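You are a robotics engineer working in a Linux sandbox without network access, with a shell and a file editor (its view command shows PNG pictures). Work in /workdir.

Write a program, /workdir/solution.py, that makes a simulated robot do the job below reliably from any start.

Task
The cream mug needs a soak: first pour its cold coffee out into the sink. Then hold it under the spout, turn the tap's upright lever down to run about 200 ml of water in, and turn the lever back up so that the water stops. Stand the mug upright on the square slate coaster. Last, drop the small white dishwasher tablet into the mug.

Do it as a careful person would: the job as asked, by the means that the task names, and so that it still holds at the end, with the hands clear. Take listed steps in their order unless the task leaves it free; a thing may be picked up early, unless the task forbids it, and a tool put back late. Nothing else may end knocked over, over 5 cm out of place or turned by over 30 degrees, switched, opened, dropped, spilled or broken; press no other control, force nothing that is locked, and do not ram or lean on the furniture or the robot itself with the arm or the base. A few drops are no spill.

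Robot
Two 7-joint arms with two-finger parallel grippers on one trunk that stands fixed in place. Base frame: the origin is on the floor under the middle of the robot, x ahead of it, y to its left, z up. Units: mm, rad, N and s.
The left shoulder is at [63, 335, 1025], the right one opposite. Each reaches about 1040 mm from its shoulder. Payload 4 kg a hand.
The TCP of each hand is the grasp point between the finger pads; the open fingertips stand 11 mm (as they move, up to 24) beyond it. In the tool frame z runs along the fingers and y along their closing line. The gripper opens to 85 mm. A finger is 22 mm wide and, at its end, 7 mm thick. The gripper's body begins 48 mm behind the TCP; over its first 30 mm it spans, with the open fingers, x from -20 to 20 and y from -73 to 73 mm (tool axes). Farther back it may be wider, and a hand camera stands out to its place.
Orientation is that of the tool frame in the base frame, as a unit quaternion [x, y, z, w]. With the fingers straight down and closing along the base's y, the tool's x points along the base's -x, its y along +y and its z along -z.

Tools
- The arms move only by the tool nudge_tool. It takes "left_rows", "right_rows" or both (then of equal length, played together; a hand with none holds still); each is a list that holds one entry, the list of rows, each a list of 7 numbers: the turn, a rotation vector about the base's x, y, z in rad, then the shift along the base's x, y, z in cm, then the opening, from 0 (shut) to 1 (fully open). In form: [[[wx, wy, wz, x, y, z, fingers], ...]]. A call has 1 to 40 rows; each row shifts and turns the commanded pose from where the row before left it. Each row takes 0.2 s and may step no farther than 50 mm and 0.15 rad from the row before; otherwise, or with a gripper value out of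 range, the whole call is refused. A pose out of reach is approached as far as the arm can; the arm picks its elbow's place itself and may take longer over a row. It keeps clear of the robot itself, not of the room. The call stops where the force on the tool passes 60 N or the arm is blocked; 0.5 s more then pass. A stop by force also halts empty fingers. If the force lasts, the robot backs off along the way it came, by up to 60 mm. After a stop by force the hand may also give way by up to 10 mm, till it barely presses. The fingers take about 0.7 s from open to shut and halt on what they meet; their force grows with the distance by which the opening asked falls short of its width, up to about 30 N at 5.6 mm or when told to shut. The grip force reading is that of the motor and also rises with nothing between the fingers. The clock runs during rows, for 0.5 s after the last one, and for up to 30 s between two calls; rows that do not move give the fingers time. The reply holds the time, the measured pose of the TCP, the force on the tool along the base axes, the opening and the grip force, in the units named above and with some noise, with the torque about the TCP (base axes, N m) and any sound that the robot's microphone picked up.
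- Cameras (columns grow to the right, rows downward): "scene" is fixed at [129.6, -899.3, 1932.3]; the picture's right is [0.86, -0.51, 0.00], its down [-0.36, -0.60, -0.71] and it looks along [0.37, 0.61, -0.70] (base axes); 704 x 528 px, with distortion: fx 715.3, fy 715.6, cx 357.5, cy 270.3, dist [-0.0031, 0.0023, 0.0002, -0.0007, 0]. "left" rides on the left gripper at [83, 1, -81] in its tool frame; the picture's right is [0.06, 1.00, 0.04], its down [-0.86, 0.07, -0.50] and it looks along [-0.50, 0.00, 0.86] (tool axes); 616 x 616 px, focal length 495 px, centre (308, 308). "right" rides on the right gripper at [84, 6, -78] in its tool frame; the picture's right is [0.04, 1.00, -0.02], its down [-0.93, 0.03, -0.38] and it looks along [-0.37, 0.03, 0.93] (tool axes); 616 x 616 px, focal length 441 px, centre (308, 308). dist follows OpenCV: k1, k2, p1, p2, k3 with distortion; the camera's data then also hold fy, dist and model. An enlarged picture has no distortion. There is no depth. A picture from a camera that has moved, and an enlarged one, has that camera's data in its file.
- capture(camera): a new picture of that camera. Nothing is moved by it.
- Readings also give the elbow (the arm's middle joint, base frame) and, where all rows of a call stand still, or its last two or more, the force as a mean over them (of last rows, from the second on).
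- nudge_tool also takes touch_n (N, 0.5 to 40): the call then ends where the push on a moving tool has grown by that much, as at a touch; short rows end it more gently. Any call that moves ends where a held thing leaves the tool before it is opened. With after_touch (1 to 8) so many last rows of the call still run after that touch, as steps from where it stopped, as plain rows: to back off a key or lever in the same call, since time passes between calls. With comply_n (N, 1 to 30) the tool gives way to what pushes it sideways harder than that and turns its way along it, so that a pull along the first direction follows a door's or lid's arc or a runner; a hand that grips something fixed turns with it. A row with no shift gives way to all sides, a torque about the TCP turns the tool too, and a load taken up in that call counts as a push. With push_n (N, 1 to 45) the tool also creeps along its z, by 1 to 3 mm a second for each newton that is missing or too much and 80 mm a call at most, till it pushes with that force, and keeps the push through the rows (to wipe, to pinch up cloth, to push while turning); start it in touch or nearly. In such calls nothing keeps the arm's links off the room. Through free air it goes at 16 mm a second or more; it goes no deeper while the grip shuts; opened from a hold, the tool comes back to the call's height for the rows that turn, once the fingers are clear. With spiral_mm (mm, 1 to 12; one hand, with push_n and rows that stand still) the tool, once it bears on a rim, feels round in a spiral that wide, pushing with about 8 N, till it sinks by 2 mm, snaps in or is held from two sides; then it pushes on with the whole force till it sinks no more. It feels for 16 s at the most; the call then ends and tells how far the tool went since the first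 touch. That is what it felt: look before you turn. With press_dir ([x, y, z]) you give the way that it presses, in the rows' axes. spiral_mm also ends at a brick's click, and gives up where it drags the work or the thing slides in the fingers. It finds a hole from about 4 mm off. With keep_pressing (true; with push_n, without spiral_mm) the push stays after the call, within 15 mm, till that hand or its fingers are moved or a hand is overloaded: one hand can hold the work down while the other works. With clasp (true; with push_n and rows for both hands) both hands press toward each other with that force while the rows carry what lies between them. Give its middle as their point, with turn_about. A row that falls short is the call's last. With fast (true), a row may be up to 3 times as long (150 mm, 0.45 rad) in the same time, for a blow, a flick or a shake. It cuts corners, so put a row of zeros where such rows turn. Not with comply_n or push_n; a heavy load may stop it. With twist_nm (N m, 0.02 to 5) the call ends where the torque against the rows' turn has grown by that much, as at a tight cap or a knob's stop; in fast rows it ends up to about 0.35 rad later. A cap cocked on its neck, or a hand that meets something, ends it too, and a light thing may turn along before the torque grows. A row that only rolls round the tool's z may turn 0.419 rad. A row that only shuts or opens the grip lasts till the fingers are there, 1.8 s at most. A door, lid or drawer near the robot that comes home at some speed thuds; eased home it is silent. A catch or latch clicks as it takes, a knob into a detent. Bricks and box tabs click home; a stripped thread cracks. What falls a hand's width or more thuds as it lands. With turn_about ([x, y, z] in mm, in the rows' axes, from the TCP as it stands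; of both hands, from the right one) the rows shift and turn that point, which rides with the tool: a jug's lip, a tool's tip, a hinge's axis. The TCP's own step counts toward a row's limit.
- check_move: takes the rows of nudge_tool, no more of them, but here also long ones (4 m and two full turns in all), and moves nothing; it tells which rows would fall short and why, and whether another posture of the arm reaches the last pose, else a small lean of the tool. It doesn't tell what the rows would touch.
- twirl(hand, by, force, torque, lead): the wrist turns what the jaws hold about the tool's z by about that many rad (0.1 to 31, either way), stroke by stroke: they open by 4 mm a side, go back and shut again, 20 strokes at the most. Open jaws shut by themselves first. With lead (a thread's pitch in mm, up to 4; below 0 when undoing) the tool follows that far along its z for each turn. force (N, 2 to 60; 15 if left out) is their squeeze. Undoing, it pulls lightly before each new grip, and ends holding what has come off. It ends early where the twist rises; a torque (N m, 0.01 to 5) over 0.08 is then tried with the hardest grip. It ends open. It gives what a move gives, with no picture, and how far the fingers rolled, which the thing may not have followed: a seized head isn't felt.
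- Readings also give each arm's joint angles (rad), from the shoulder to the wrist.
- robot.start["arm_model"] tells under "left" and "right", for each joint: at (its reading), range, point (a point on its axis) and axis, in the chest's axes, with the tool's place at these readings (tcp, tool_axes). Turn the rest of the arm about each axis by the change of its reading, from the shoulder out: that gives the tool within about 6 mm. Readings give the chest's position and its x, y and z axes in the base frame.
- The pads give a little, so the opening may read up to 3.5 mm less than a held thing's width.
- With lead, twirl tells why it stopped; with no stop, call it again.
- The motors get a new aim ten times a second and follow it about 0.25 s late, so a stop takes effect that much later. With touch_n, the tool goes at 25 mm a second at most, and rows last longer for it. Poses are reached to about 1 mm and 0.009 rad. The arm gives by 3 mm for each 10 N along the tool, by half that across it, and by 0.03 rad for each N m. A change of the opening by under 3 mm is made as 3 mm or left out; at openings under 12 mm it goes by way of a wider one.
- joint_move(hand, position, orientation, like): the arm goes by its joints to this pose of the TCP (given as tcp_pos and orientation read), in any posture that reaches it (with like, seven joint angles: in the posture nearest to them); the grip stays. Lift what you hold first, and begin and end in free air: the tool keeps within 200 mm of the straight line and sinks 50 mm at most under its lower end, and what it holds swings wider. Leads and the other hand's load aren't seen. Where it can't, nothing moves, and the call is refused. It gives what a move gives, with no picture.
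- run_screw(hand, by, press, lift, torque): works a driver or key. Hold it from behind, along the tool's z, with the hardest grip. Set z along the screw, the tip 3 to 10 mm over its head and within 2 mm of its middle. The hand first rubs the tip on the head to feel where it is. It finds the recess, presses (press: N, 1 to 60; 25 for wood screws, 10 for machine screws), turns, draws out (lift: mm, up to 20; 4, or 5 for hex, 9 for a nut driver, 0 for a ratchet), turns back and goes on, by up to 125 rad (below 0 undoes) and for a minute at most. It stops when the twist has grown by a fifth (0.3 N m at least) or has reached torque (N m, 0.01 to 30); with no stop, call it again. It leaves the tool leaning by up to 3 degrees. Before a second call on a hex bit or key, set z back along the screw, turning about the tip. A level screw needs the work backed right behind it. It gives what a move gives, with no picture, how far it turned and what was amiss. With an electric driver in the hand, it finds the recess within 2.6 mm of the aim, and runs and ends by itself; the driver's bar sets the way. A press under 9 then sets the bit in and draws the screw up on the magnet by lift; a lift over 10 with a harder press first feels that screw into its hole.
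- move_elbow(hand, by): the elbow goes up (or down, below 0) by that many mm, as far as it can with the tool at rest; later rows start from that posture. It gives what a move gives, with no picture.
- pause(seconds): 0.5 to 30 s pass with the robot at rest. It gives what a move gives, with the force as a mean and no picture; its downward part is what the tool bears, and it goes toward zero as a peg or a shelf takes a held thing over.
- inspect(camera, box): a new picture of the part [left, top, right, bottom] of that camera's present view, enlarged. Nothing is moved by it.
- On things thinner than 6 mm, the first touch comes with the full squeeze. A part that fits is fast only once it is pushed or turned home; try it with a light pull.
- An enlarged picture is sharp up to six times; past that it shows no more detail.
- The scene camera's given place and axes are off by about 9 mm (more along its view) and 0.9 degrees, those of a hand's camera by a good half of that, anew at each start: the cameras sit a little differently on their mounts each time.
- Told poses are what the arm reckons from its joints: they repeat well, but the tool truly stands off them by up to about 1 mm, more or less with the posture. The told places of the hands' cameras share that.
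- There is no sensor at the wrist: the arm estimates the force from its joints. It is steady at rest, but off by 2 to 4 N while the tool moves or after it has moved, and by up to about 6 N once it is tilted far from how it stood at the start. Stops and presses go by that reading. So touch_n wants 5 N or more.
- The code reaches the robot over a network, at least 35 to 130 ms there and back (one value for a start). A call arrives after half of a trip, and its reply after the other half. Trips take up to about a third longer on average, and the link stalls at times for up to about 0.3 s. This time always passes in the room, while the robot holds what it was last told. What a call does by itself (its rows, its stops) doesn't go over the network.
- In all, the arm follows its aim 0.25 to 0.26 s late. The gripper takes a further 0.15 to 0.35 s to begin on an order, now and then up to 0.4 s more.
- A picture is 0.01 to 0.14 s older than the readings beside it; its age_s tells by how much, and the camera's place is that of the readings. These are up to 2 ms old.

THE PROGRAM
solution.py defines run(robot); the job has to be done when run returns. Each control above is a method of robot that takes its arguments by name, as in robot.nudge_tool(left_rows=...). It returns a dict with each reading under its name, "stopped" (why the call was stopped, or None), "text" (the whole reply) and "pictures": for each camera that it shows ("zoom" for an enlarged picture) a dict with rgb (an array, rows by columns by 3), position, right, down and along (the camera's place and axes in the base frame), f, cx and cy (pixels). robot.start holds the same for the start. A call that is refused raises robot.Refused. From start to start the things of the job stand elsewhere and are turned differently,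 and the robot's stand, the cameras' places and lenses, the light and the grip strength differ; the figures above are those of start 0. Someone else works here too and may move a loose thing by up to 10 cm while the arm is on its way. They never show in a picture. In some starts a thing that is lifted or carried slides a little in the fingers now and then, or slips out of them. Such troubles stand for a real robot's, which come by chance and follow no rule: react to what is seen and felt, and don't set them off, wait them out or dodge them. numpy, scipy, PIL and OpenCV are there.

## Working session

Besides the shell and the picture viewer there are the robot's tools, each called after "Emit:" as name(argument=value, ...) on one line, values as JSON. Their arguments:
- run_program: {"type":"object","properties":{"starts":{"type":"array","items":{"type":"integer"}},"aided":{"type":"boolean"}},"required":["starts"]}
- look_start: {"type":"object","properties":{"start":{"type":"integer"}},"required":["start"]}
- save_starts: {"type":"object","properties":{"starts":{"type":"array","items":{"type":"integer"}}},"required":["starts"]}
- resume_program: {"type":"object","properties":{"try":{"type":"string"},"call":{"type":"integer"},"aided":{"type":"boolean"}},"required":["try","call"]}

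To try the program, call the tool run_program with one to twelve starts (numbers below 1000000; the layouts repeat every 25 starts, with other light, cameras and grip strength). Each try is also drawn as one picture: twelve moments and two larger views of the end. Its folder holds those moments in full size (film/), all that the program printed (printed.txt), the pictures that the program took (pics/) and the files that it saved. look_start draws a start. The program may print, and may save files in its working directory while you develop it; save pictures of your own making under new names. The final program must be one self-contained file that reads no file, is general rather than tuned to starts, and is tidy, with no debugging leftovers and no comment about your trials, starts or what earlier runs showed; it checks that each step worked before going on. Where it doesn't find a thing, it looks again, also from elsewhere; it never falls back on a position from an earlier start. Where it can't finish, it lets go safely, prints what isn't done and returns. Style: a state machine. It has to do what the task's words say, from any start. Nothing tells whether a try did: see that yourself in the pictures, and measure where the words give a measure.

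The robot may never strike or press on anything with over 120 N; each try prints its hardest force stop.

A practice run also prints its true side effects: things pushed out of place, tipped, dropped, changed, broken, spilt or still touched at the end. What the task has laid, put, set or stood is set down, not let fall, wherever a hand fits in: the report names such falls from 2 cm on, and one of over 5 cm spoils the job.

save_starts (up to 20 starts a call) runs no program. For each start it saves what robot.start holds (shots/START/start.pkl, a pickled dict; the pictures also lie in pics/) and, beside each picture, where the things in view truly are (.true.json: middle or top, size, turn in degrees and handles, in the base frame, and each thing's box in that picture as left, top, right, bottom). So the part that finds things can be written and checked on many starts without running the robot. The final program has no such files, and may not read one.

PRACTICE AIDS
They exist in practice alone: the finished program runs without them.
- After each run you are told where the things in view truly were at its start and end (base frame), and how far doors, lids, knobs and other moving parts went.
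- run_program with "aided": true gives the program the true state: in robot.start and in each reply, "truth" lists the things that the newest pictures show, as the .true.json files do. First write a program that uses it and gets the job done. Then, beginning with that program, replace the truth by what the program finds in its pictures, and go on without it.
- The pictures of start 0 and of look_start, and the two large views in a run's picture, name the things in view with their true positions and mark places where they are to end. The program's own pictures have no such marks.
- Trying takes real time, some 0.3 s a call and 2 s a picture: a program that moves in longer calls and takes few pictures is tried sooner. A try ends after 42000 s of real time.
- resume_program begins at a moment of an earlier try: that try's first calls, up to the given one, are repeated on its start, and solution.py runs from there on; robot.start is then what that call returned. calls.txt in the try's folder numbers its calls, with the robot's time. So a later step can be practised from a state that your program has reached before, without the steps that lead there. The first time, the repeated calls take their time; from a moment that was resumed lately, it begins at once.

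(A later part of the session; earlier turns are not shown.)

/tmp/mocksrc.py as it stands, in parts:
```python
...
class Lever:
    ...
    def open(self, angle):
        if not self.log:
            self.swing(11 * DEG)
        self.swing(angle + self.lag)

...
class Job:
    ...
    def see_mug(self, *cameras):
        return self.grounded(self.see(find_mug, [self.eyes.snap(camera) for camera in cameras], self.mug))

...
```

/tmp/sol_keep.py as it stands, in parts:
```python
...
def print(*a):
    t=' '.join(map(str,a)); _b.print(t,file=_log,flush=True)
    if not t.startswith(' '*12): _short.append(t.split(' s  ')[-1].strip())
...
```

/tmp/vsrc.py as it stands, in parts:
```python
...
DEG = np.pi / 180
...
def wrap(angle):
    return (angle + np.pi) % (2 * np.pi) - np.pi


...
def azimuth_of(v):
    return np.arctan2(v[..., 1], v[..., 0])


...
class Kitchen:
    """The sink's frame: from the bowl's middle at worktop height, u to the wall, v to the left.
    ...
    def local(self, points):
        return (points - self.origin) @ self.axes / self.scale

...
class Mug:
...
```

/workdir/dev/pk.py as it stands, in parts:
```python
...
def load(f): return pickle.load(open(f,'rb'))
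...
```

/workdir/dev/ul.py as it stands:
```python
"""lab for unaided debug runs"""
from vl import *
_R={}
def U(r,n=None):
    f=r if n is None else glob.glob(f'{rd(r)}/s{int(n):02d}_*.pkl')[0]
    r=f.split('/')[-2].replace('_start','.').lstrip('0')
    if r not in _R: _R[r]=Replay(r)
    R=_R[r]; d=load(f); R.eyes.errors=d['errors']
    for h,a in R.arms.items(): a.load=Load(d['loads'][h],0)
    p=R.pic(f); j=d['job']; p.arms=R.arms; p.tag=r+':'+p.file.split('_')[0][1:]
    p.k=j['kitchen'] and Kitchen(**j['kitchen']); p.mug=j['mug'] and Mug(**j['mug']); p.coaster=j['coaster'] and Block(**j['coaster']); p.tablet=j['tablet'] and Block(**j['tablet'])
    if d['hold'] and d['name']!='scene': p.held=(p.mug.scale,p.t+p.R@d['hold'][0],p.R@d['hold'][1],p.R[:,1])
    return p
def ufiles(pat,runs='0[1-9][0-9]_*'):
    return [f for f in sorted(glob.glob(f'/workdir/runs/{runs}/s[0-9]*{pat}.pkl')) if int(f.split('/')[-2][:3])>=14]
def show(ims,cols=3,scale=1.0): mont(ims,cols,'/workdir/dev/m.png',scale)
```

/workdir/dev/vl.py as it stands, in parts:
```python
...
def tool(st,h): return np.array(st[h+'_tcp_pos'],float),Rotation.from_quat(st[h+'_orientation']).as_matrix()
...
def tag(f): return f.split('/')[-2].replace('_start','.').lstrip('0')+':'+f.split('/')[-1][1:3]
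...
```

```bash
cd /workdir/dev && cat > t2.py <<'EOF'
from ul import *
def num(f): return int(f.split('/')[-1].split('_')[0][1:])
for f in sorted(glob.glob('/workdir/runs/0[23]*/s*_set_down-see_mug.pkl')):
    D=f.rsplit('/',1)[0]; d=load(f); h=d['name']; prev=[g for g in glob.glob(D+f'/s*_{h}_*stand_mug*.pkl') if num(g)<num(f)]
    g=load(max(prev,key=num)); k=Kitchen(**d['job']['kitchen']); mug=Mug(**d['job']['mug']); t,R=tool(d['state'],h)
    rim=t+70*R[:,2]+R@g['hold'][0]
    L=open(D+'/log.txt').read().split('\n'); i=[i for i,l in enumerate(L) if f'snap {num(f)} ' in l][0]
    print(tag(f),h,'pitch',round(np.arcsin(-R[2,2])/DEG),'handle',round(wrap(mug.handle-azimuth_of(R[:,2]+R[:,0]))/DEG),'off',(rim-mug.rim).round(1),'z',round(mug.foot[2]-k.top),k.local(mug.foot).round()[:2],L[i+1].strip()[11:55],'LOST' if 'mug False' in L[i+2] else '')
EOF
python3 t2.py
```

```text
20.101:32 left pitch 20 handle -3 off [ 0.3 -0.9  4.4] z 0 [ -64. -270.] [(32, 0.89, array([ -64., -270.,    2.])), ( 
20.108:20 left pitch 31 handle -150 off [ 0.3 -0.1  7. ] z 0 [-185. -270.] [(22, 0.76, array([-187., -270.,   -2.])), ( 
20.109:20 left pitch 46 handle -13 off [-0.4 -0.3  3.9] z -174 [48.  0.] [(16, 0.73, array([  48.,    0., -168.])), ( 
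20.110:22 right pitch 60 handle -150 off [-1.9 -0.8 -0.3] z 0 [-184. -269.] [(14, 0.81, array([-185., -270.,   -0.])), ( 
20.110:43 left pitch 20 handle -28 off [-1.4  0.   0.3] z 0 [ -64. -269.] [(29, 0.86, array([ -65., -269.,    1.])), ( 
20.111:21 left pitch 45 handle 46 off [-0.8 -1.7  1.6] z -175 [48. -0.] [(14, 0.67, array([  49.,    1., -169.])), ( 
20.112:20 right pitch 45 handle -15 off [-0.4  1.4  2.5] z -174 [48. -0.] [(12, 0.65, array([  48.,   -1., -172.])), ( 
22.115:34 left pitch 31 handle 14 off [-0.7 -0.7 -0.2] z 0 [ -65. -270.] [(26, 0.81, array([ -65., -272.,    0.])), ( 
22.116:25 left pitch 55 handle 153 off [-1.5 -0.6  5.3] z -171 [48.  0.] [(14, 0.8, array([  49.,    1., -171.])), (- 
22.116:55 left pitch 44 handle 155 off [ 0.6 -0.1  3.5] z 0 [-245. -470.] [(22, 0.83, array([-246., -470.,    2.])), ( 
22.117:33 left pitch 20 handle 43 off [-0.1 -0.2  1.4] z 0 [ -65. -270.] [(28, 0.84, array([ -65., -270.,    1.])), ( 
22.118:22 right pitch 60 handle -152 off [-0.8 -0.5  1.3] z 0 [-184. -400.] [(19, 0.93, array([-185., -399.,    1.])), ( 
22.119:22 right pitch 17 handle 31 off [ 0.4 -0.1  9.1] z 0 [-65. 270.] [(29, 0.85, array([-65., 271.,   1.])), (-13 
22.119:55 left pitch 29 handle 18 off [-0.4 -0.5  1.4] z 0 [-64. 270.] [(28, 0.85, array([-63., 270.,   0.])), (-11 
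22.120:33 left pitch 19 handle 2 off [-0.8 -1.   2.1] z 0 [-65. 270.] [(28, 0.83, array([-64., 269.,   2.])), (-14 
23.105:21 left pitch 45 handle 28 off [ 0.6 -0.5 10.3] z -173 [48.  1.] [(20, 0.79, array([  47.,   -1., -170.])), ( 
23.113:20 left pitch 32 handle 150 off [ 0.3 -0.1  3. ] z 0 [-246. -270.] [(23, 0.77, array([-245., -270.,    2.])), ( 
23.113:44 left pitch 22 handle 62 off [0.4 0.  3.6] z 0 [-66. 270.] [(30, 0.87, array([-64., 270.,   3.])), (-20 
23.116:21 left pitch 51 handle 150 off [-0.7 -0.7  5.7] z -171 [49.  0.] [(15, 0.83, array([  50.,   -0., -168.])), ( 
23.121:20 right pitch 75 handle -164 off [0.3 0.4 0.7] z 0 [-245. -269.] [(15, 0.83, array([-244., -270.,    1.])), ( 
23.121:44 left pitch 29 handle -34 off [-0.3 -0.9  1.1] z 0 [-125.  269.] [(28, 0.85, array([-124.,  270.,    0.])), ( 
23.122:20 right pitch 75 handle -164 off [-1.  -0.4 -0.1] z 0 [-244. -399.] [(16, 0.86, array([-244., -399.,    0.])), ( 
23.122:50 left pitch 38 handle -24 off [ 1.   0.2 -1.4] z 0 [ -67. -271.] [(30, 0.88, array([ -67., -271.,    0.])), ( 
23.123:26 left pitch 47 handle 16 off [-1.1  0.7  6.8] z -167 [48. -1.] [(22, 0.83, array([  46.,    2., -169.])), ( 
23.124:21 left pitch 47 handle 150 off [-0.5 -0.5  7.4] z -175 [48. -0.] [(17, 0.75, array([  51.,   -3., -171.])), ( 
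24.115:34 left pitch 20 handle 17 off [-0.5  0.5 -0.5] z 0 [ -65. -270.] [(27, 0.82, array([ -65., -271.,    1.])), ( 
24.122:20 right pitch 75 handle -164 off [-0.2 -0.3  0.7] z 0 [-245. -400.] [(16, 0.85, array([-245., -399.,    0.])), ( 
24.122:45 left pitch 30 handle -33 off [-0.3  0.   1.8] z 0 [ -65. -270.] [(32, 0.89, array([ -65., -270.,    1.])), ( 
24.125:34 left pitch 29 handle -3 off [0.4 0.4 0.6] z 0 [-66. 270.] [(28, 0.84, array([-64., 270.,   0.])), (-16 
24.126:21 left pitch 29 handle 0 off [-0.   0.5 -5.6] z 0 [-126. -331.] [(29, 0.85, array([-128., -328.,   -1.])), ( 
24.126:50 left pitch 28 handle 8 off [-0.4 -0.  -5.4] z 0 [ -64. -270.] [(28, 0.84, array([ -66., -269.,   -2.])), ( 
24.127:33 left pitch 16 handle -20 off [-1.3  0.1  1.6] z 0 [ -65. -270.] [(27, 0.83, array([ -64., -270.,    1.])), ( 
24.128:34 left pitch 19 handle 0 off [-0.7  0.5  3.5] z 0 [  -4. -269.] [(30, 0.87, array([  -4., -270.,    2.])), ( 
25.129:28 right pitch 21 handle 41 off [-0.9  0.8  2.9] z 0 [ -65. -270.] [(31, 0.89, array([ -64., -270.,    2.])), ( 
25.129:52 left pitch 21 handle 70 off [0.  0.7 2.5] z 0 [ -66. -271.] [(26, 0.81, array([ -64., -271.,    3.])), ( 
25.130:21 left pitch 45 handle 18 off [-0.4 -1.8  0.3] z -172 [49.  1.] [(22, 0.79, array([  48.,    1., -171.])), ( 
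25.131:21 left pitch 46 handle -152 off [-0.2  0.5 -0.9] z -172 [48.  0.] [(19, 0.78, array([  49.,   -0., -171.])), ( 
25.132:23 right pitch 10 handle -84 off [-0.7 -0.2  1.4] z 0 [-245. -330.] [(27, 0.81, array([-245., -329.,    1.])), ( 
25.132:32 left pitch 60 handle -3 off [-1.1  0.3  1.8] z -175 [49. -0.] [(15, 0.82, array([  49.,    1., -169.])), ( 
25.133:40 left pitch 30 handle -153 off [ 0.5 -0.4  0.2] z 0 [-125. -330.] [(26, 0.81, array([-124., -330.,    0.])), ( 
25.134:21 left pitch 45 handle -13 off [-2.   1.5  0.9] z -173 [48. -1.] [(19, 0.78, array([  47.,    2., -169.])), ( 
26.135:23 right pitch 60 handle -160 off [-0.3 -0.3  0.2] z 0 [-185. -270.] [(15, 0.82, array([-185., -270.,    1.])), ( 
26.135:44 left pitch 19 handle -30 off [-0.5 -0.1  1.8] z 0 [ -65. -269.] [(32, 0.9, array([ -66., -270.,    2.])), (- 
26.136:21 left pitch 44 handle 46 off [0.2 0.1 0.7] z -175 [48.  0.] [(18, 0.75, array([  48.,    1., -171.])), ( 
26.137:21 right pitch 45 handle -15 off [-0.2  0.1  0.9] z -174 [48.  1.] [(19, 0.77, array([  49.,    1., -170.])), ( 
26.138:23 right pitch 20 handle 37 off [-0.5 -0.3  1.5] z 0 [ -4. 271.] [(27, 0.83, array([ -4., 270.,   2.])), (-14 
26.138:45 left pitch 20 handle 34 off [-0.3 -0.9  0.5] z 0 [-65. 270.] [(32, 0.88, array([-65., 271.,   1.])), (-17 
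26.139:33 left pitch 19 handle -28 off [-0.4 -1.1  1.3] z 0 [ -64. -269.] [(26, 0.8, array([ -63., -270.,    1.])), (- 
26.140:34 left pitch 20 handle 14 off [ 0.6 -0.8  0.5] z 0 [ -65. -270.] [(27, 0.82, array([ -65., -271.,    2.])), ( 
26.141:21 left pitch 45 handle 160 off [-0.7 -0.6  0. ] z -170 [49. -0.] [(13, 0.67, array([  48.,   -0., -171.])), ( 
27.142:33 left pitch 21 handle 46 off [0.2 0.1 0.8] z 0 [ -66. -271.] [(32, 0.9, array([ -66., -271.,    0.])), (- 
27.143:23 right pitch 60 handle -162 off [-0.4 -0.6  2.6] z 0 [-245. -400.] [(19, 0.92, array([-245., -400.,    1.])), ( 
27.144:23 right pitch 22 handle 28 off [-0.3  0.3  1.8] z 0 [-65. 270.] [(26, 0.82, array([-65., 269.,   1.])), (-13 
27.144:44 left pitch 31 handle 24 off [-0.4  0.8  2. ] z 0 [-64. 269.] [(20, 0.74, array([-64., 269.,   1.])), (-19 
27.145:33 left pitch 20 handle 2 off [0.2 0.  2.6] z 0 [-64. 269.] [(31, 0.89, array([-63., 269.,   1.])), (-10 
27.146:20 right pitch 75 handle -164 off [ 0.1 -0.  -0.7] z 0 [-245. -270.] [(19, 0.79, array([-245., -270.,   -1.])), ( 
27.146:44 left pitch 29 handle -34 off [-0.8 -1.4  1.3] z 0 [-125.  271.] [(27, 0.83, array([-126.,  271.,   -0.])), ( 
27.147:24 right pitch 74 handle -164 off [-0.1 -0.7  3.8] z 0 [-245. -400.] [(22, 0.83, array([-244., -399.,    1.])), ( 
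27.147:48 left pitch 19 handle -33 off [-1.1 -0.7  3.8] z 0 [ -64. -270.] [(31, 0.88, array([ -64., -271.,    2.])), ( 
27.148:21 left pitch 46 handle 16 off [-0.  -0.6  3.9] z -168 [49.  1.] [(18, 0.76, array([  49.,   -0., -169.])), ( 
28.149:23 left pitch 45 handle 160 off [-0.3  0.1  7.5] z -173 [48.  1.] [(16, 0.7, array([  50.,    1., -168.])), (- 
28.150:35 left pitch 30 handle 4 off [-0.2  0.3  0.3] z 0 [-65. 269.] [(30, 0.88, array([-65., 270.,  -0.])), (-13 
28.151:35 left pitch 19 handle -3 off [0.5 1.4 2.9] z 0 [ -65. -271.] [(27, 0.82, array([ -65., -272.,    3.])), ( 
28.152:35 left pitch 17 handle -20 off [-0.3 -0.5  4.6] z 0 [ -65. -269.] [(31, 0.88, array([ -64., -269.,    5.])), ( 
28.153:36 left pitch 30 handle -10 off [0.8 0.4 0. ] z 0 [  -6. -270.] [(28, 0.85, array([  -6., -270.,    0.])), ( 
28.155:23 left pitch 45 handle 28 off [-1.1 -0.5 -0.3] z -172 [49. -0.] [(20, 0.77, array([  49.,   -1., -170.])), ( 
28.172:23 right pitch 75 handle -161 off [-0.4  0.5  1. ] z 0 [-245. -400.] [(7, 0.58, array([-249., -404.,   -1.])), (- 
28.172:47 left pitch 22 handle -36 off [-0.1  0.3  1.9] z 0 [ -65. -270.] [(32, 0.89, array([ -64., -271.,    1.])), ( 
37.154:25 right pitch 20 handle 38 off [-0.  -0.2  0.1] z 0 [ -65. -270.] [(31, 0.87, array([ -65., -270.,    1.])), ( 
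37.154:47 left pitch 29 handle 28 off [-0.3 -0.2 -0.8] z 0 [ -65. -270.] [(32, 0.89, array([ -64., -270.,   -1.])), ( 
37.156:23 left pitch 48 handle -162 off [-0.3  1.  -0.5] z -173 [48. -0.] [(1, 0.47, array([  47.,   -0., -169.])), (- LOST
37.157:25 right pitch 10 handle -94 off [-0.4  0.3  2.2] z 0 [-246. -270.] [(-5, 0.37, array([-280., -277.,   -2.])), ( LOST
37.158:22 right pitch 75 handle 180 off [ 0.3 -0.   1.1] z 0 [-245. -270.] [(4, 0.51, array([-245., -270.,   -2.])), (- LOST
37.158:51 left pitch 28 handle -28 off [ 0.1 -0.   1.8] z 0 [ -65. -269.] [(28, 0.85, array([ -65., -270.,    0.])), ( 
37.159:23 left pitch 45 handle -13 off [0.1 0.6 3.8] z -174 [47. -0.] [(18, 0.77, array([  49.,   -0., -169.])), ( 
37.160:25 right pitch 60 handle -160 off [ 0.  -0.1  1.3] z 0 [-184. -270.] [(17, 0.87, array([-184., -270.,    1.])), ( 
37.160:47 left pitch 19 handle -30 off [-0.1  0.8  0.5] z 0 [ -65. -270.] [(26, 0.81, array([ -65., -271.,    0.])), ( 
37.172:23 right pitch 76 handle -164 off [0.  0.2 1.7] z 0 [-245. -400.] [(18, 0.75, array([-243., -399.,    0.])), ( 
37.172:48 left pitch 19 handle -33 off [0.5 0.6 1.4] z 0 [ -65. -270.] [(33, 0.9, array([ -64., -270.,    2.])), (- 
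```

```bash
cd /workdir/dev; ls; wc -l p*.py; cat build.sh; cat ed.py
```

```text
a1.py
a2.py
a3.py
a4.py
a5.py
a6.py
build.sh
d1.py
d2.py
e1.py
e2.py
e3.py
e4.py
e5.py
e6.py
e7.py
e8.py
ed.py
ends.py
grid.py
h1.py
k1.py
k2.py
kin0.py
m.png
mc.py
mem.py
mk2.sh
mock.py
mont.py
mv.sh
p1_base.py
p2_arm.py
p3_stub.py
p3_vision.py
p4_plan.py
p5_job.py
p6_stub.py
p7_debug.py
p8_vdebug.py
pk.py
r1.py
r2.py
r3.py
rs.py
s1.py
sh.py
sw.py
t1.py
t10.py
t2.py
t3.py
t4.py
t5.py
t6.py
t7.py
t8.py
t9.py
tr.py
ul.py
v1.py
v2.py
v3.py
v4.py
v5.py
v6.py
vl.py
w1.py
xlib.py
   237 p1_base.py
   427 p2_arm.py
    48 p3_stub.py
   721 p3_vision.py
   243 p4_plan.py
   935 p5_job.py
     0 p6_stub.py
    30 p7_debug.py
    26 p8_vdebug.py
    15 pk.py
  2682 total
#!/bin/bash
cd /workdir/dev
case $1 in
 aided) cat p1_base.py p2_arm.py p3_stub.py p4_plan.py p5_job.py p6_stub.py p7_debug.py > ../solution.py;;
 debug) cat p1_base.py p2_arm.py p3_vision.py p4_plan.py p5_job.py p7_debug.py p8_vdebug.py > ../solution.py;;
 final) cat p1_base.py p2_arm.py p3_vision.py p4_plan.py p5_job.py | grep -v "#DBG" > ../solution.py;;
esac
wc -l ../solution.py
class F:
    def __init__(s,p): s.p=f'/workdir/dev/{p}.py'; s.s=open(s.p).read()
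    def r(s,a,b,n=1):
        assert s.s.count(a)==n,(s.s.count(a),a); s.s=s.s.replace(a,b); return s
    def cut(s,a,b,new):
        i=s.s.index(a); j=s.s.index(b,i) if b else len(s.s); s.s=s.s[:i]+new+s.s[j:]; return s
    def __enter__(s): return s
    def __exit__(s,t,*a):
        if t is None: open(s.p,'w').write(s.s)
```

```bash
cd /workdir/dev; cat p4_plan.py
```

```text
# ------------------------------------------------------------------------------------ planning

STAND_OFF = 70.0        # from a grip back to the pose of the last look
LIFT = 38.0
CARRY = 60.0            # high enough that a mug which has slid down to its lip still clears the coaster
LEVER_OPENING = 32.0
LEVER_ANGLE = 22 * DEG
LEVER_PUSH = -9 * DEG   # the aim that presses the lever home, since the arm gives


class Contents(Enum):
    """What is in the mug; the value is the most that the mug then weighs, in kg."""
    SLOPS = 0.63    # the coffee, or too much water
    NOTHING = 0.53
    WATER = 0.73


def rim_offset(azimuth, pitch):
    """From the TCP to the middle of the held mug's rim. Flat grips go deeper; steep ones would meet the rim."""
    depth = np.interp(pitch / DEG, (10, 20, 30), (42, 37, 28))
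    return 3 * heading(azimuth) + np.multiply.outer(depth, UP)


def mug_grip(mug, foot, azimuth, pitch):
    """The pose that holds the mug by its body when its foot is at the given place."""
    return make_pose(foot + mug.rim - mug.foot - rim_offset(azimuth, pitch), azimuth, pitch)


def mug_balls(mug, grip, handle, below=0.0):
    """Balls in the grip's frame that cover a mug at the origin and so much room below it."""
    ring = (mug.radius - 8) * heading(np.arange(8) * np.pi / 4)
    centres = np.vstack([ring + (8 - below) * UP, ring + mug.rim - mug.foot - 8 * UP, mug.handle_points(handle)])
    return np.column_stack([(centres - grip[:3]) @ tool_axes(grip), np.full(len(centres), 9.0)])


def mug_load(mug, contents, pitch, handle):
    """The held mug; handle is its azimuth from the hand's."""
    return Load(mug_balls(mug, mug_grip(mug, np.zeros(3), 0.0, pitch), handle), contents.value)


def lever_pose(kitchen, grip, aim, angle):
    """The grip on the lever carried round its pivot by `aim`, with the pads flat on a rod that leans by `angle`."""
    axis = -kitchen.axes[:, 1]
    spoke = kitchen.point(Kitchen.LEVER_GRIP) - kitchen.point(Kitchen.LEVER_PIVOT)
    rod = rotation(axis * angle)[:, 2] @ tool_axes(grip)
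    return moved(grip, rotation(axis * aim) @ spoke - spoke, roll=np.arctan2(rod[..., 1], rod[..., 0]))


def best(costs, count):
    """The indices of the lowest finite costs, in order."""
    order = np.argsort(costs, axis=None, kind="stable")[:count]
    return [np.unravel_index(i, costs.shape) for i in order if np.isfinite(costs.flat[i])]


def lever_grips(arm, obstacles):
    """Poses that hold the lever, with their costs.

    The lever can be stiffer than the pads' friction, so the hand comes in from the side
    as far as it can: then the pads' faces pull and push.
    """
    kitchen = obstacles.kitchen
    slant, pitch, lead = combinations(np.arange(13, 57, 3) * DEG, np.arange(0, 46, 5) * DEG, (6, 11, 16))
    grips = make_pose(kitchen.point(Kitchen.LEVER_GRIP), kitchen.yaw + slant, pitch)
    grips = moved(grips, back=lead[:, None])
    with_stream = replace(obstacles, posts=obstacles.posts + [(kitchen.point(Kitchen.OUTLET), 12.0)])
    costs = (arm.strain(lever_pose(kitchen, grips, LEVER_PUSH, 0.0), obstacles, LEVER_OPENING)
             + arm.strain(lever_pose(kitchen, grips, LEVER_ANGLE, LEVER_ANGLE), with_stream, 12.0) / 2
             + arm.strain(moved(grips, back=STAND_OFF), obstacles, LEVER_OPENING) / 4
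             + (np.maximum(45 - slant / DEG, 0) / 18) ** 2 + (np.maximum(25 - slant / DEG, 0) / 4) ** 2
             + 0.4 * pitch + ((lead - 6) / 8) ** 4)
    keep = [i for i, in best(costs, 60)]
    return grips[keep], costs[keep]


def tap_setups(holder, turner, mug, pitch, obstacles, grips, grip_costs):
    """(cost, pose that holds the mug under the spout, the other hand's grip on the lever), best first."""
    kitchen = obstacles.kitchen
    outlet = kitchen.point(Kitchen.OUTLET)
    turn, height, short = combinations(np.arange(-60, 61, 10) * DEG, (0, -25, -45), (0, 8, 15, 21))
    azimuth = holder.bearing(outlet) + turn
    feet = outlet + UP * (kitchen.top + height - outlet[2])[:, None] - short[:, None] * heading(azimuth)
    holds = mug_grip(mug, feet, azimuth, pitch)
    load = mug_load(mug, Contents.WATER, pitch, 0.0)
    hold_costs = holder.strain(holds, obstacles, load=load) + ((short - 4) / 18) ** 2 - height / 400
    keep = [i for i, in best(hold_costs, 40)]
    if not keep or not len(grips):
        return []
    holding = holder.planned_balls(holds[keep], load=load)[:, None]
    gap = np.min([ball_gap(holding, turner.planned_balls(poses, LEVER_OPENING)[None]) for poses in (
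        grips, lever_pose(kitchen, grips, LEVER_ANGLE, LEVER_ANGLE), moved(grips, back=STAND_OFF))], 0)
    costs = np.where(gap > 15, hold_costs[keep, None] + grip_costs + 3 * np.exp(-np.maximum(gap, 0) / 20), np.inf)
    return [(costs[i, j], holds[keep[i]], grips[j]) for i, j in best(costs, 200)]


def pours(arm, mug, pitch, handle, obstacles):
    """(cost, pose with the mug upright over the bowl, pose with it tipped out), best first."""
    kitchen = obstacles.kitchen
    u, v, z, turn = combinations((-90, -50, -10), (-40, 10), (65, 85, 110), np.arange(-45, 46, 15) * DEG)
    places = kitchen.point(np.column_stack([u, v, z]))
    upright = make_pose(places, arm.bearing(places) + turn, pitch)
    load = mug_load(mug, Contents.SLOPS, pitch, handle)
    # Rolling alone can't tip a mug that is held steeply, so the hand flattens as it rolls.
    flat = np.interp(pitch / DEG, (0, 15, 30, 45, 60, 75), (0, 15, 15, 8, -3, -16)) * DEG
    full = np.arccos(max((np.cos(114 * DEG) - np.sin(pitch) * np.sin(flat)) / (np.cos(pitch) * np.cos(flat)), -0.9))
    tipped = [make_pose(places, upright[:, 3], flat, roll) for roll in (full, -full)]
    costs = np.array([np.max([arm.strain(upright + share * (end - upright), obstacles, load=load)
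                              for share in (0, 0.35, 0.7, 1)], 0) + z / 200 + np.abs(u + 40) / 400
                      + 0.2 * (end[:, 5] * np.sin(handle) < 0) for end in tipped])
    return [(costs[i, j], upright[j], tipped[i][j]) for i, j in best(costs, 40)]


class MugPlan:
    """The cheapest chain of grips that takes the mug over the bowl, under the spout and to the coaster.

    A grip is a hand, a pitch and the handle's direction in the hand. Where no one grip serves,
    the mug is stood on a free spot and taken anew. Only where the two hands can't reach spout
    and lever at once does it stand in the bowl to be filled.
    """
    PITCHES = {10 * DEG: 0.25, 20 * DEG: 0.0, 30 * DEG: 0.05, 45 * DEG: 0.15, 60 * DEG: 0.15, 75 * DEG: 0.15,
               90 * DEG: 0.15}
    TURNS = np.arange(36) * 10 * DEG
    HERE, COASTER, BOWL, FIRST_FREE = range(4)
    PICK_COST, BOWL_COST = 1.5, 20.0

    def __init__(self, arms, mug, coaster, obstacles):
        self.arms, self.mug = arms, mug
        self.grips = list(itertools.product(HANDS, self.PITCHES))
        kitchen = obstacles.kitchen
        bowl = kitchen.point((Kitchen.OUTLET[0] + 5, 0, -Kitchen.BOWL_DEPTH))
        self.spots = np.array([mug.foot, coaster.top, bowl, *self.free_spots(mug, coaster, obstacles)])
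        handles = self.spots[:, None, None] + mug.handle_points(self.TURNS)
        room = obstacles.gap(np.concatenate([handles, np.full(handles.shape[:-1] + (1,), 7.0)], -1))
        room = np.minimum(room, np.minimum(np.roll(room, 1, 1), np.roll(room, -1, 1)))
        # Tables run over grip, spot, the handle's azimuth there, and its direction in the hand.
        self.take = {contents: self.grip_costs(obstacles, contents) for contents in (Contents.SLOPS, Contents.WATER)}
        self.take[Contents.NOTHING] = self.take[Contents.SLOPS]
        self.put = {contents: take + np.where(room > 6, 0, np.inf)[None, :, :, None]
                    for contents, take in self.take.items()}

        levers = {hand: lever_grips(arms[hand], obstacles) for hand in HANDS}
        self.levers, self.setups = levers, {}
        pour, fill = np.full((2, len(self.grips), 1), np.inf)
        for g, (hand, pitch) in enumerate(self.grips):
            if pitch < 35 * DEG:
                other = HANDS[1 - HANDS.index(hand)]
                self.setups[g] = tap_setups(arms[hand], arms[other], mug, pitch, obstacles, *levers[other])
                fill[g] = min((way[0] for way in self.setups[g]), default=np.inf)
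            if pitch < 65 * DEG:
                pour[g] = min((way[0] for way in pours(arms[hand], mug, pitch, 0.0, obstacles)), default=np.inf)

        self.direct, self.held, self.standing = {}, {}, {}
        self.solve(Contents.WATER, np.full((len(self.grips), len(self.TURNS)), np.inf), {self.COASTER: 0.0})
        from_bowl = self.standing_costs(Contents.WATER, self.held[Contents.WATER])[self.BOWL]
        self.solve(Contents.NOTHING, fill + self.held[Contents.WATER], {self.BOWL: self.BOWL_COST + from_bowl})
        self.solve(Contents.SLOPS, pour + self.held[Contents.NOTHING], {})

    @staticmethod
    def free_spots(mug, coaster, obstacles):
        u, v = combinations((-245, -185, -125, -65, -5), (-470, -400, -330, -270, 270, 340))
        spots = obstacles.kitchen.point(np.column_stack([u, v, 0 * u]))
        gaps = [norm(spots[:, :2] - top[:2]) - radius for top, radius in obstacles.posts + coaster.posts()]
        return spots[np.min(gaps, 0) > mug.radius + 30]

    def grip_costs(self, obstacles, contents):
        count = len(self.TURNS)
        hand_turn = (np.arange(count)[:, None] - np.arange(count)) % count
        tips = [(0, y, z, 10) for y in (-47, 47) for z in (-8, 4)]
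        knuckles = [(x, side * y, z, 4.5) for x in (-13, 13) for side in (-1, 1) for y, z in ((43, -40), (35, -52))]
        open_hand = np.vstack([hand_balls(FULL_OPENING), tips, knuckles])
        table = []
        for hand, pitch in self.grips:
            arm = self.arms[hand]
            poses = mug_grip(self.mug, self.spots[:, None], self.TURNS, pitch)
            reach = np.maximum(arm.strain(poses, obstacles, load=replace(NO_LOAD, mass=contents.value), braced=True),
                               arm.strain(moved(poses, LIFT / 2 * UP, back=STAND_OFF), obstacles))
            grip = mug_grip(self.mug, np.zeros(3), 0.0, pitch)
            hand_way = np.vstack([placed(moved(grip, back=back), open_hand) for back in (0, 20, 40)])
            handles = self.mug.handle_points(self.TURNS)
            gap = ball_gap(np.concatenate([handles, np.full(handles.shape[:-1] + (1,), 7.0)], -1), hand_way)
            in_hand = np.where(gap > 5, 0.6 * np.exp(-np.maximum(gap, 0) / 8), np.inf)
            table.append(reach[:, hand_turn] + in_hand + self.PITCHES[pitch])
        return np.array(table) / 2

    def standing_costs(self, contents, held):
        return (self.take[contents] + held[:, None, None, :]).min((0, 3)) + self.PICK_COST

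    def solve(self, contents, direct, ends):
        """Costs to go with these contents, from those of acting at once and of the spots that end the stage."""
        standing = np.full((len(self.spots), len(self.TURNS)), np.inf)
        for spot, cost in ends.items():
            standing[spot] = cost
        for _ in range(4):
            held = np.minimum(direct, (self.put[contents] + standing[None, :, :, None]).min((1, 2)))
            standing[self.FIRST_FREE:] = self.standing_costs(contents, held)[self.FIRST_FREE:]
        self.direct[contents], self.held[contents], self.standing[contents] = direct, held, standing

    def picks(self, contents, penalties):
        """(grip, handle's direction in the hand, hand's azimuth) for taking the mug where it is, best first."""
        handle = int(np.argmin(np.abs(wrap(self.TURNS - self.mug.handle))))
        costs = self.take[contents][:, self.HERE, handle] + self.held[contents]
        costs += [[penalties[grip]] for grip in range(len(self.grips))]
        return [(g, turn, self.TURNS[handle] - self.TURNS[turn]) for g, turn in best(costs, 12)]

    def can_act(self, contents, grip, turn):
        """Whether to pour or fill with this grip, rather than change it."""
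        direct = self.direct[contents][grip, turn]
        return np.isfinite(direct) and direct <= self.held[contents][grip, turn] + 0.5

    def puts(self, contents, grip, turn, leeway):
        """(spot, hand's azimuth) for standing the held mug down: the best way, and those that cost little more."""
        costs = self.put[contents][grip, :, :, turn] + self.standing[contents]
        costs[costs > costs.min() + leeway] = np.inf
        return [(spot, self.TURNS[handle] - self.TURNS[turn]) for spot, handle in best(costs, 25)]

    def refuges(self, grip, turn):
        """The same for any free spot, whatever is to follow."""
        costs = self.put[Contents.WATER][grip, self.FIRST_FREE:, :, turn]
        return [(spot + self.FIRST_FREE, self.TURNS[handle] - self.TURNS[turn]) for spot, handle in best(costs, 25)]


def tablet_grips(tablet):
    """Poses that pinch the tablet with the tips just off the worktop, the widths that they meet, and their skews."""
    quarter, skew, pitch = combinations(np.arange(4) * np.pi / 2, np.arange(-36, 37, 12) * DEG,
                                        np.array([90, 75, 60, 45, 32]) * DEG)
    azimuth = tablet.yaw + quarter + skew
    lowest = 23.5 * np.sin(pitch) + 10 * np.cos(pitch)
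    ahead = 13 * np.cos(pitch) - 4 * np.sin(2 * pitch)
    places = tablet.top + UP * (lowest + 3.5 - tablet.size[2])[:, None] - ahead[:, None] * heading(azimuth)
    return make_pose(places, azimuth, pitch), np.abs(heading(quarter + skew + np.pi / 2)) @ tablet.size, skew


def views(arm, camera, target, distance, pitch, obstacles, azimuth=None):
    """(cost, pose) from which the hand's camera looks at the target about as asked, best first."""
    turn, tilt, stretch = combinations(np.arange(-75, 76, 15) * DEG, np.arange(10, 71, 10) * DEG, (0.85, 1, 1.2, 1.5))
    poses = make_pose(np.zeros((len(turn), 3)), arm.bearing(target) + turn, tilt)
    sight = camera.position + (distance * stretch)[:, None] * camera.axes[:, 2]
    poses[:, :3] = target - (tool_axes(poses) @ sight[..., None])[..., 0]
    costs = arm.strain(poses, obstacles) + 2 * (tilt - pitch) ** 2 + 4 * np.log(stretch) ** 2
    costs += 0 if azimuth is None else 0.6 * wrap(poses[:, 3] - azimuth) ** 2
    roomy = (obstacles.gap(arm.planned_balls(poses)) > 45) & (poses[:, 2] > obstacles.kitchen.top + 150)
    return [(costs[i], poses[i]) for i, in best(np.where(roomy, costs, np.inf), 10)]
```

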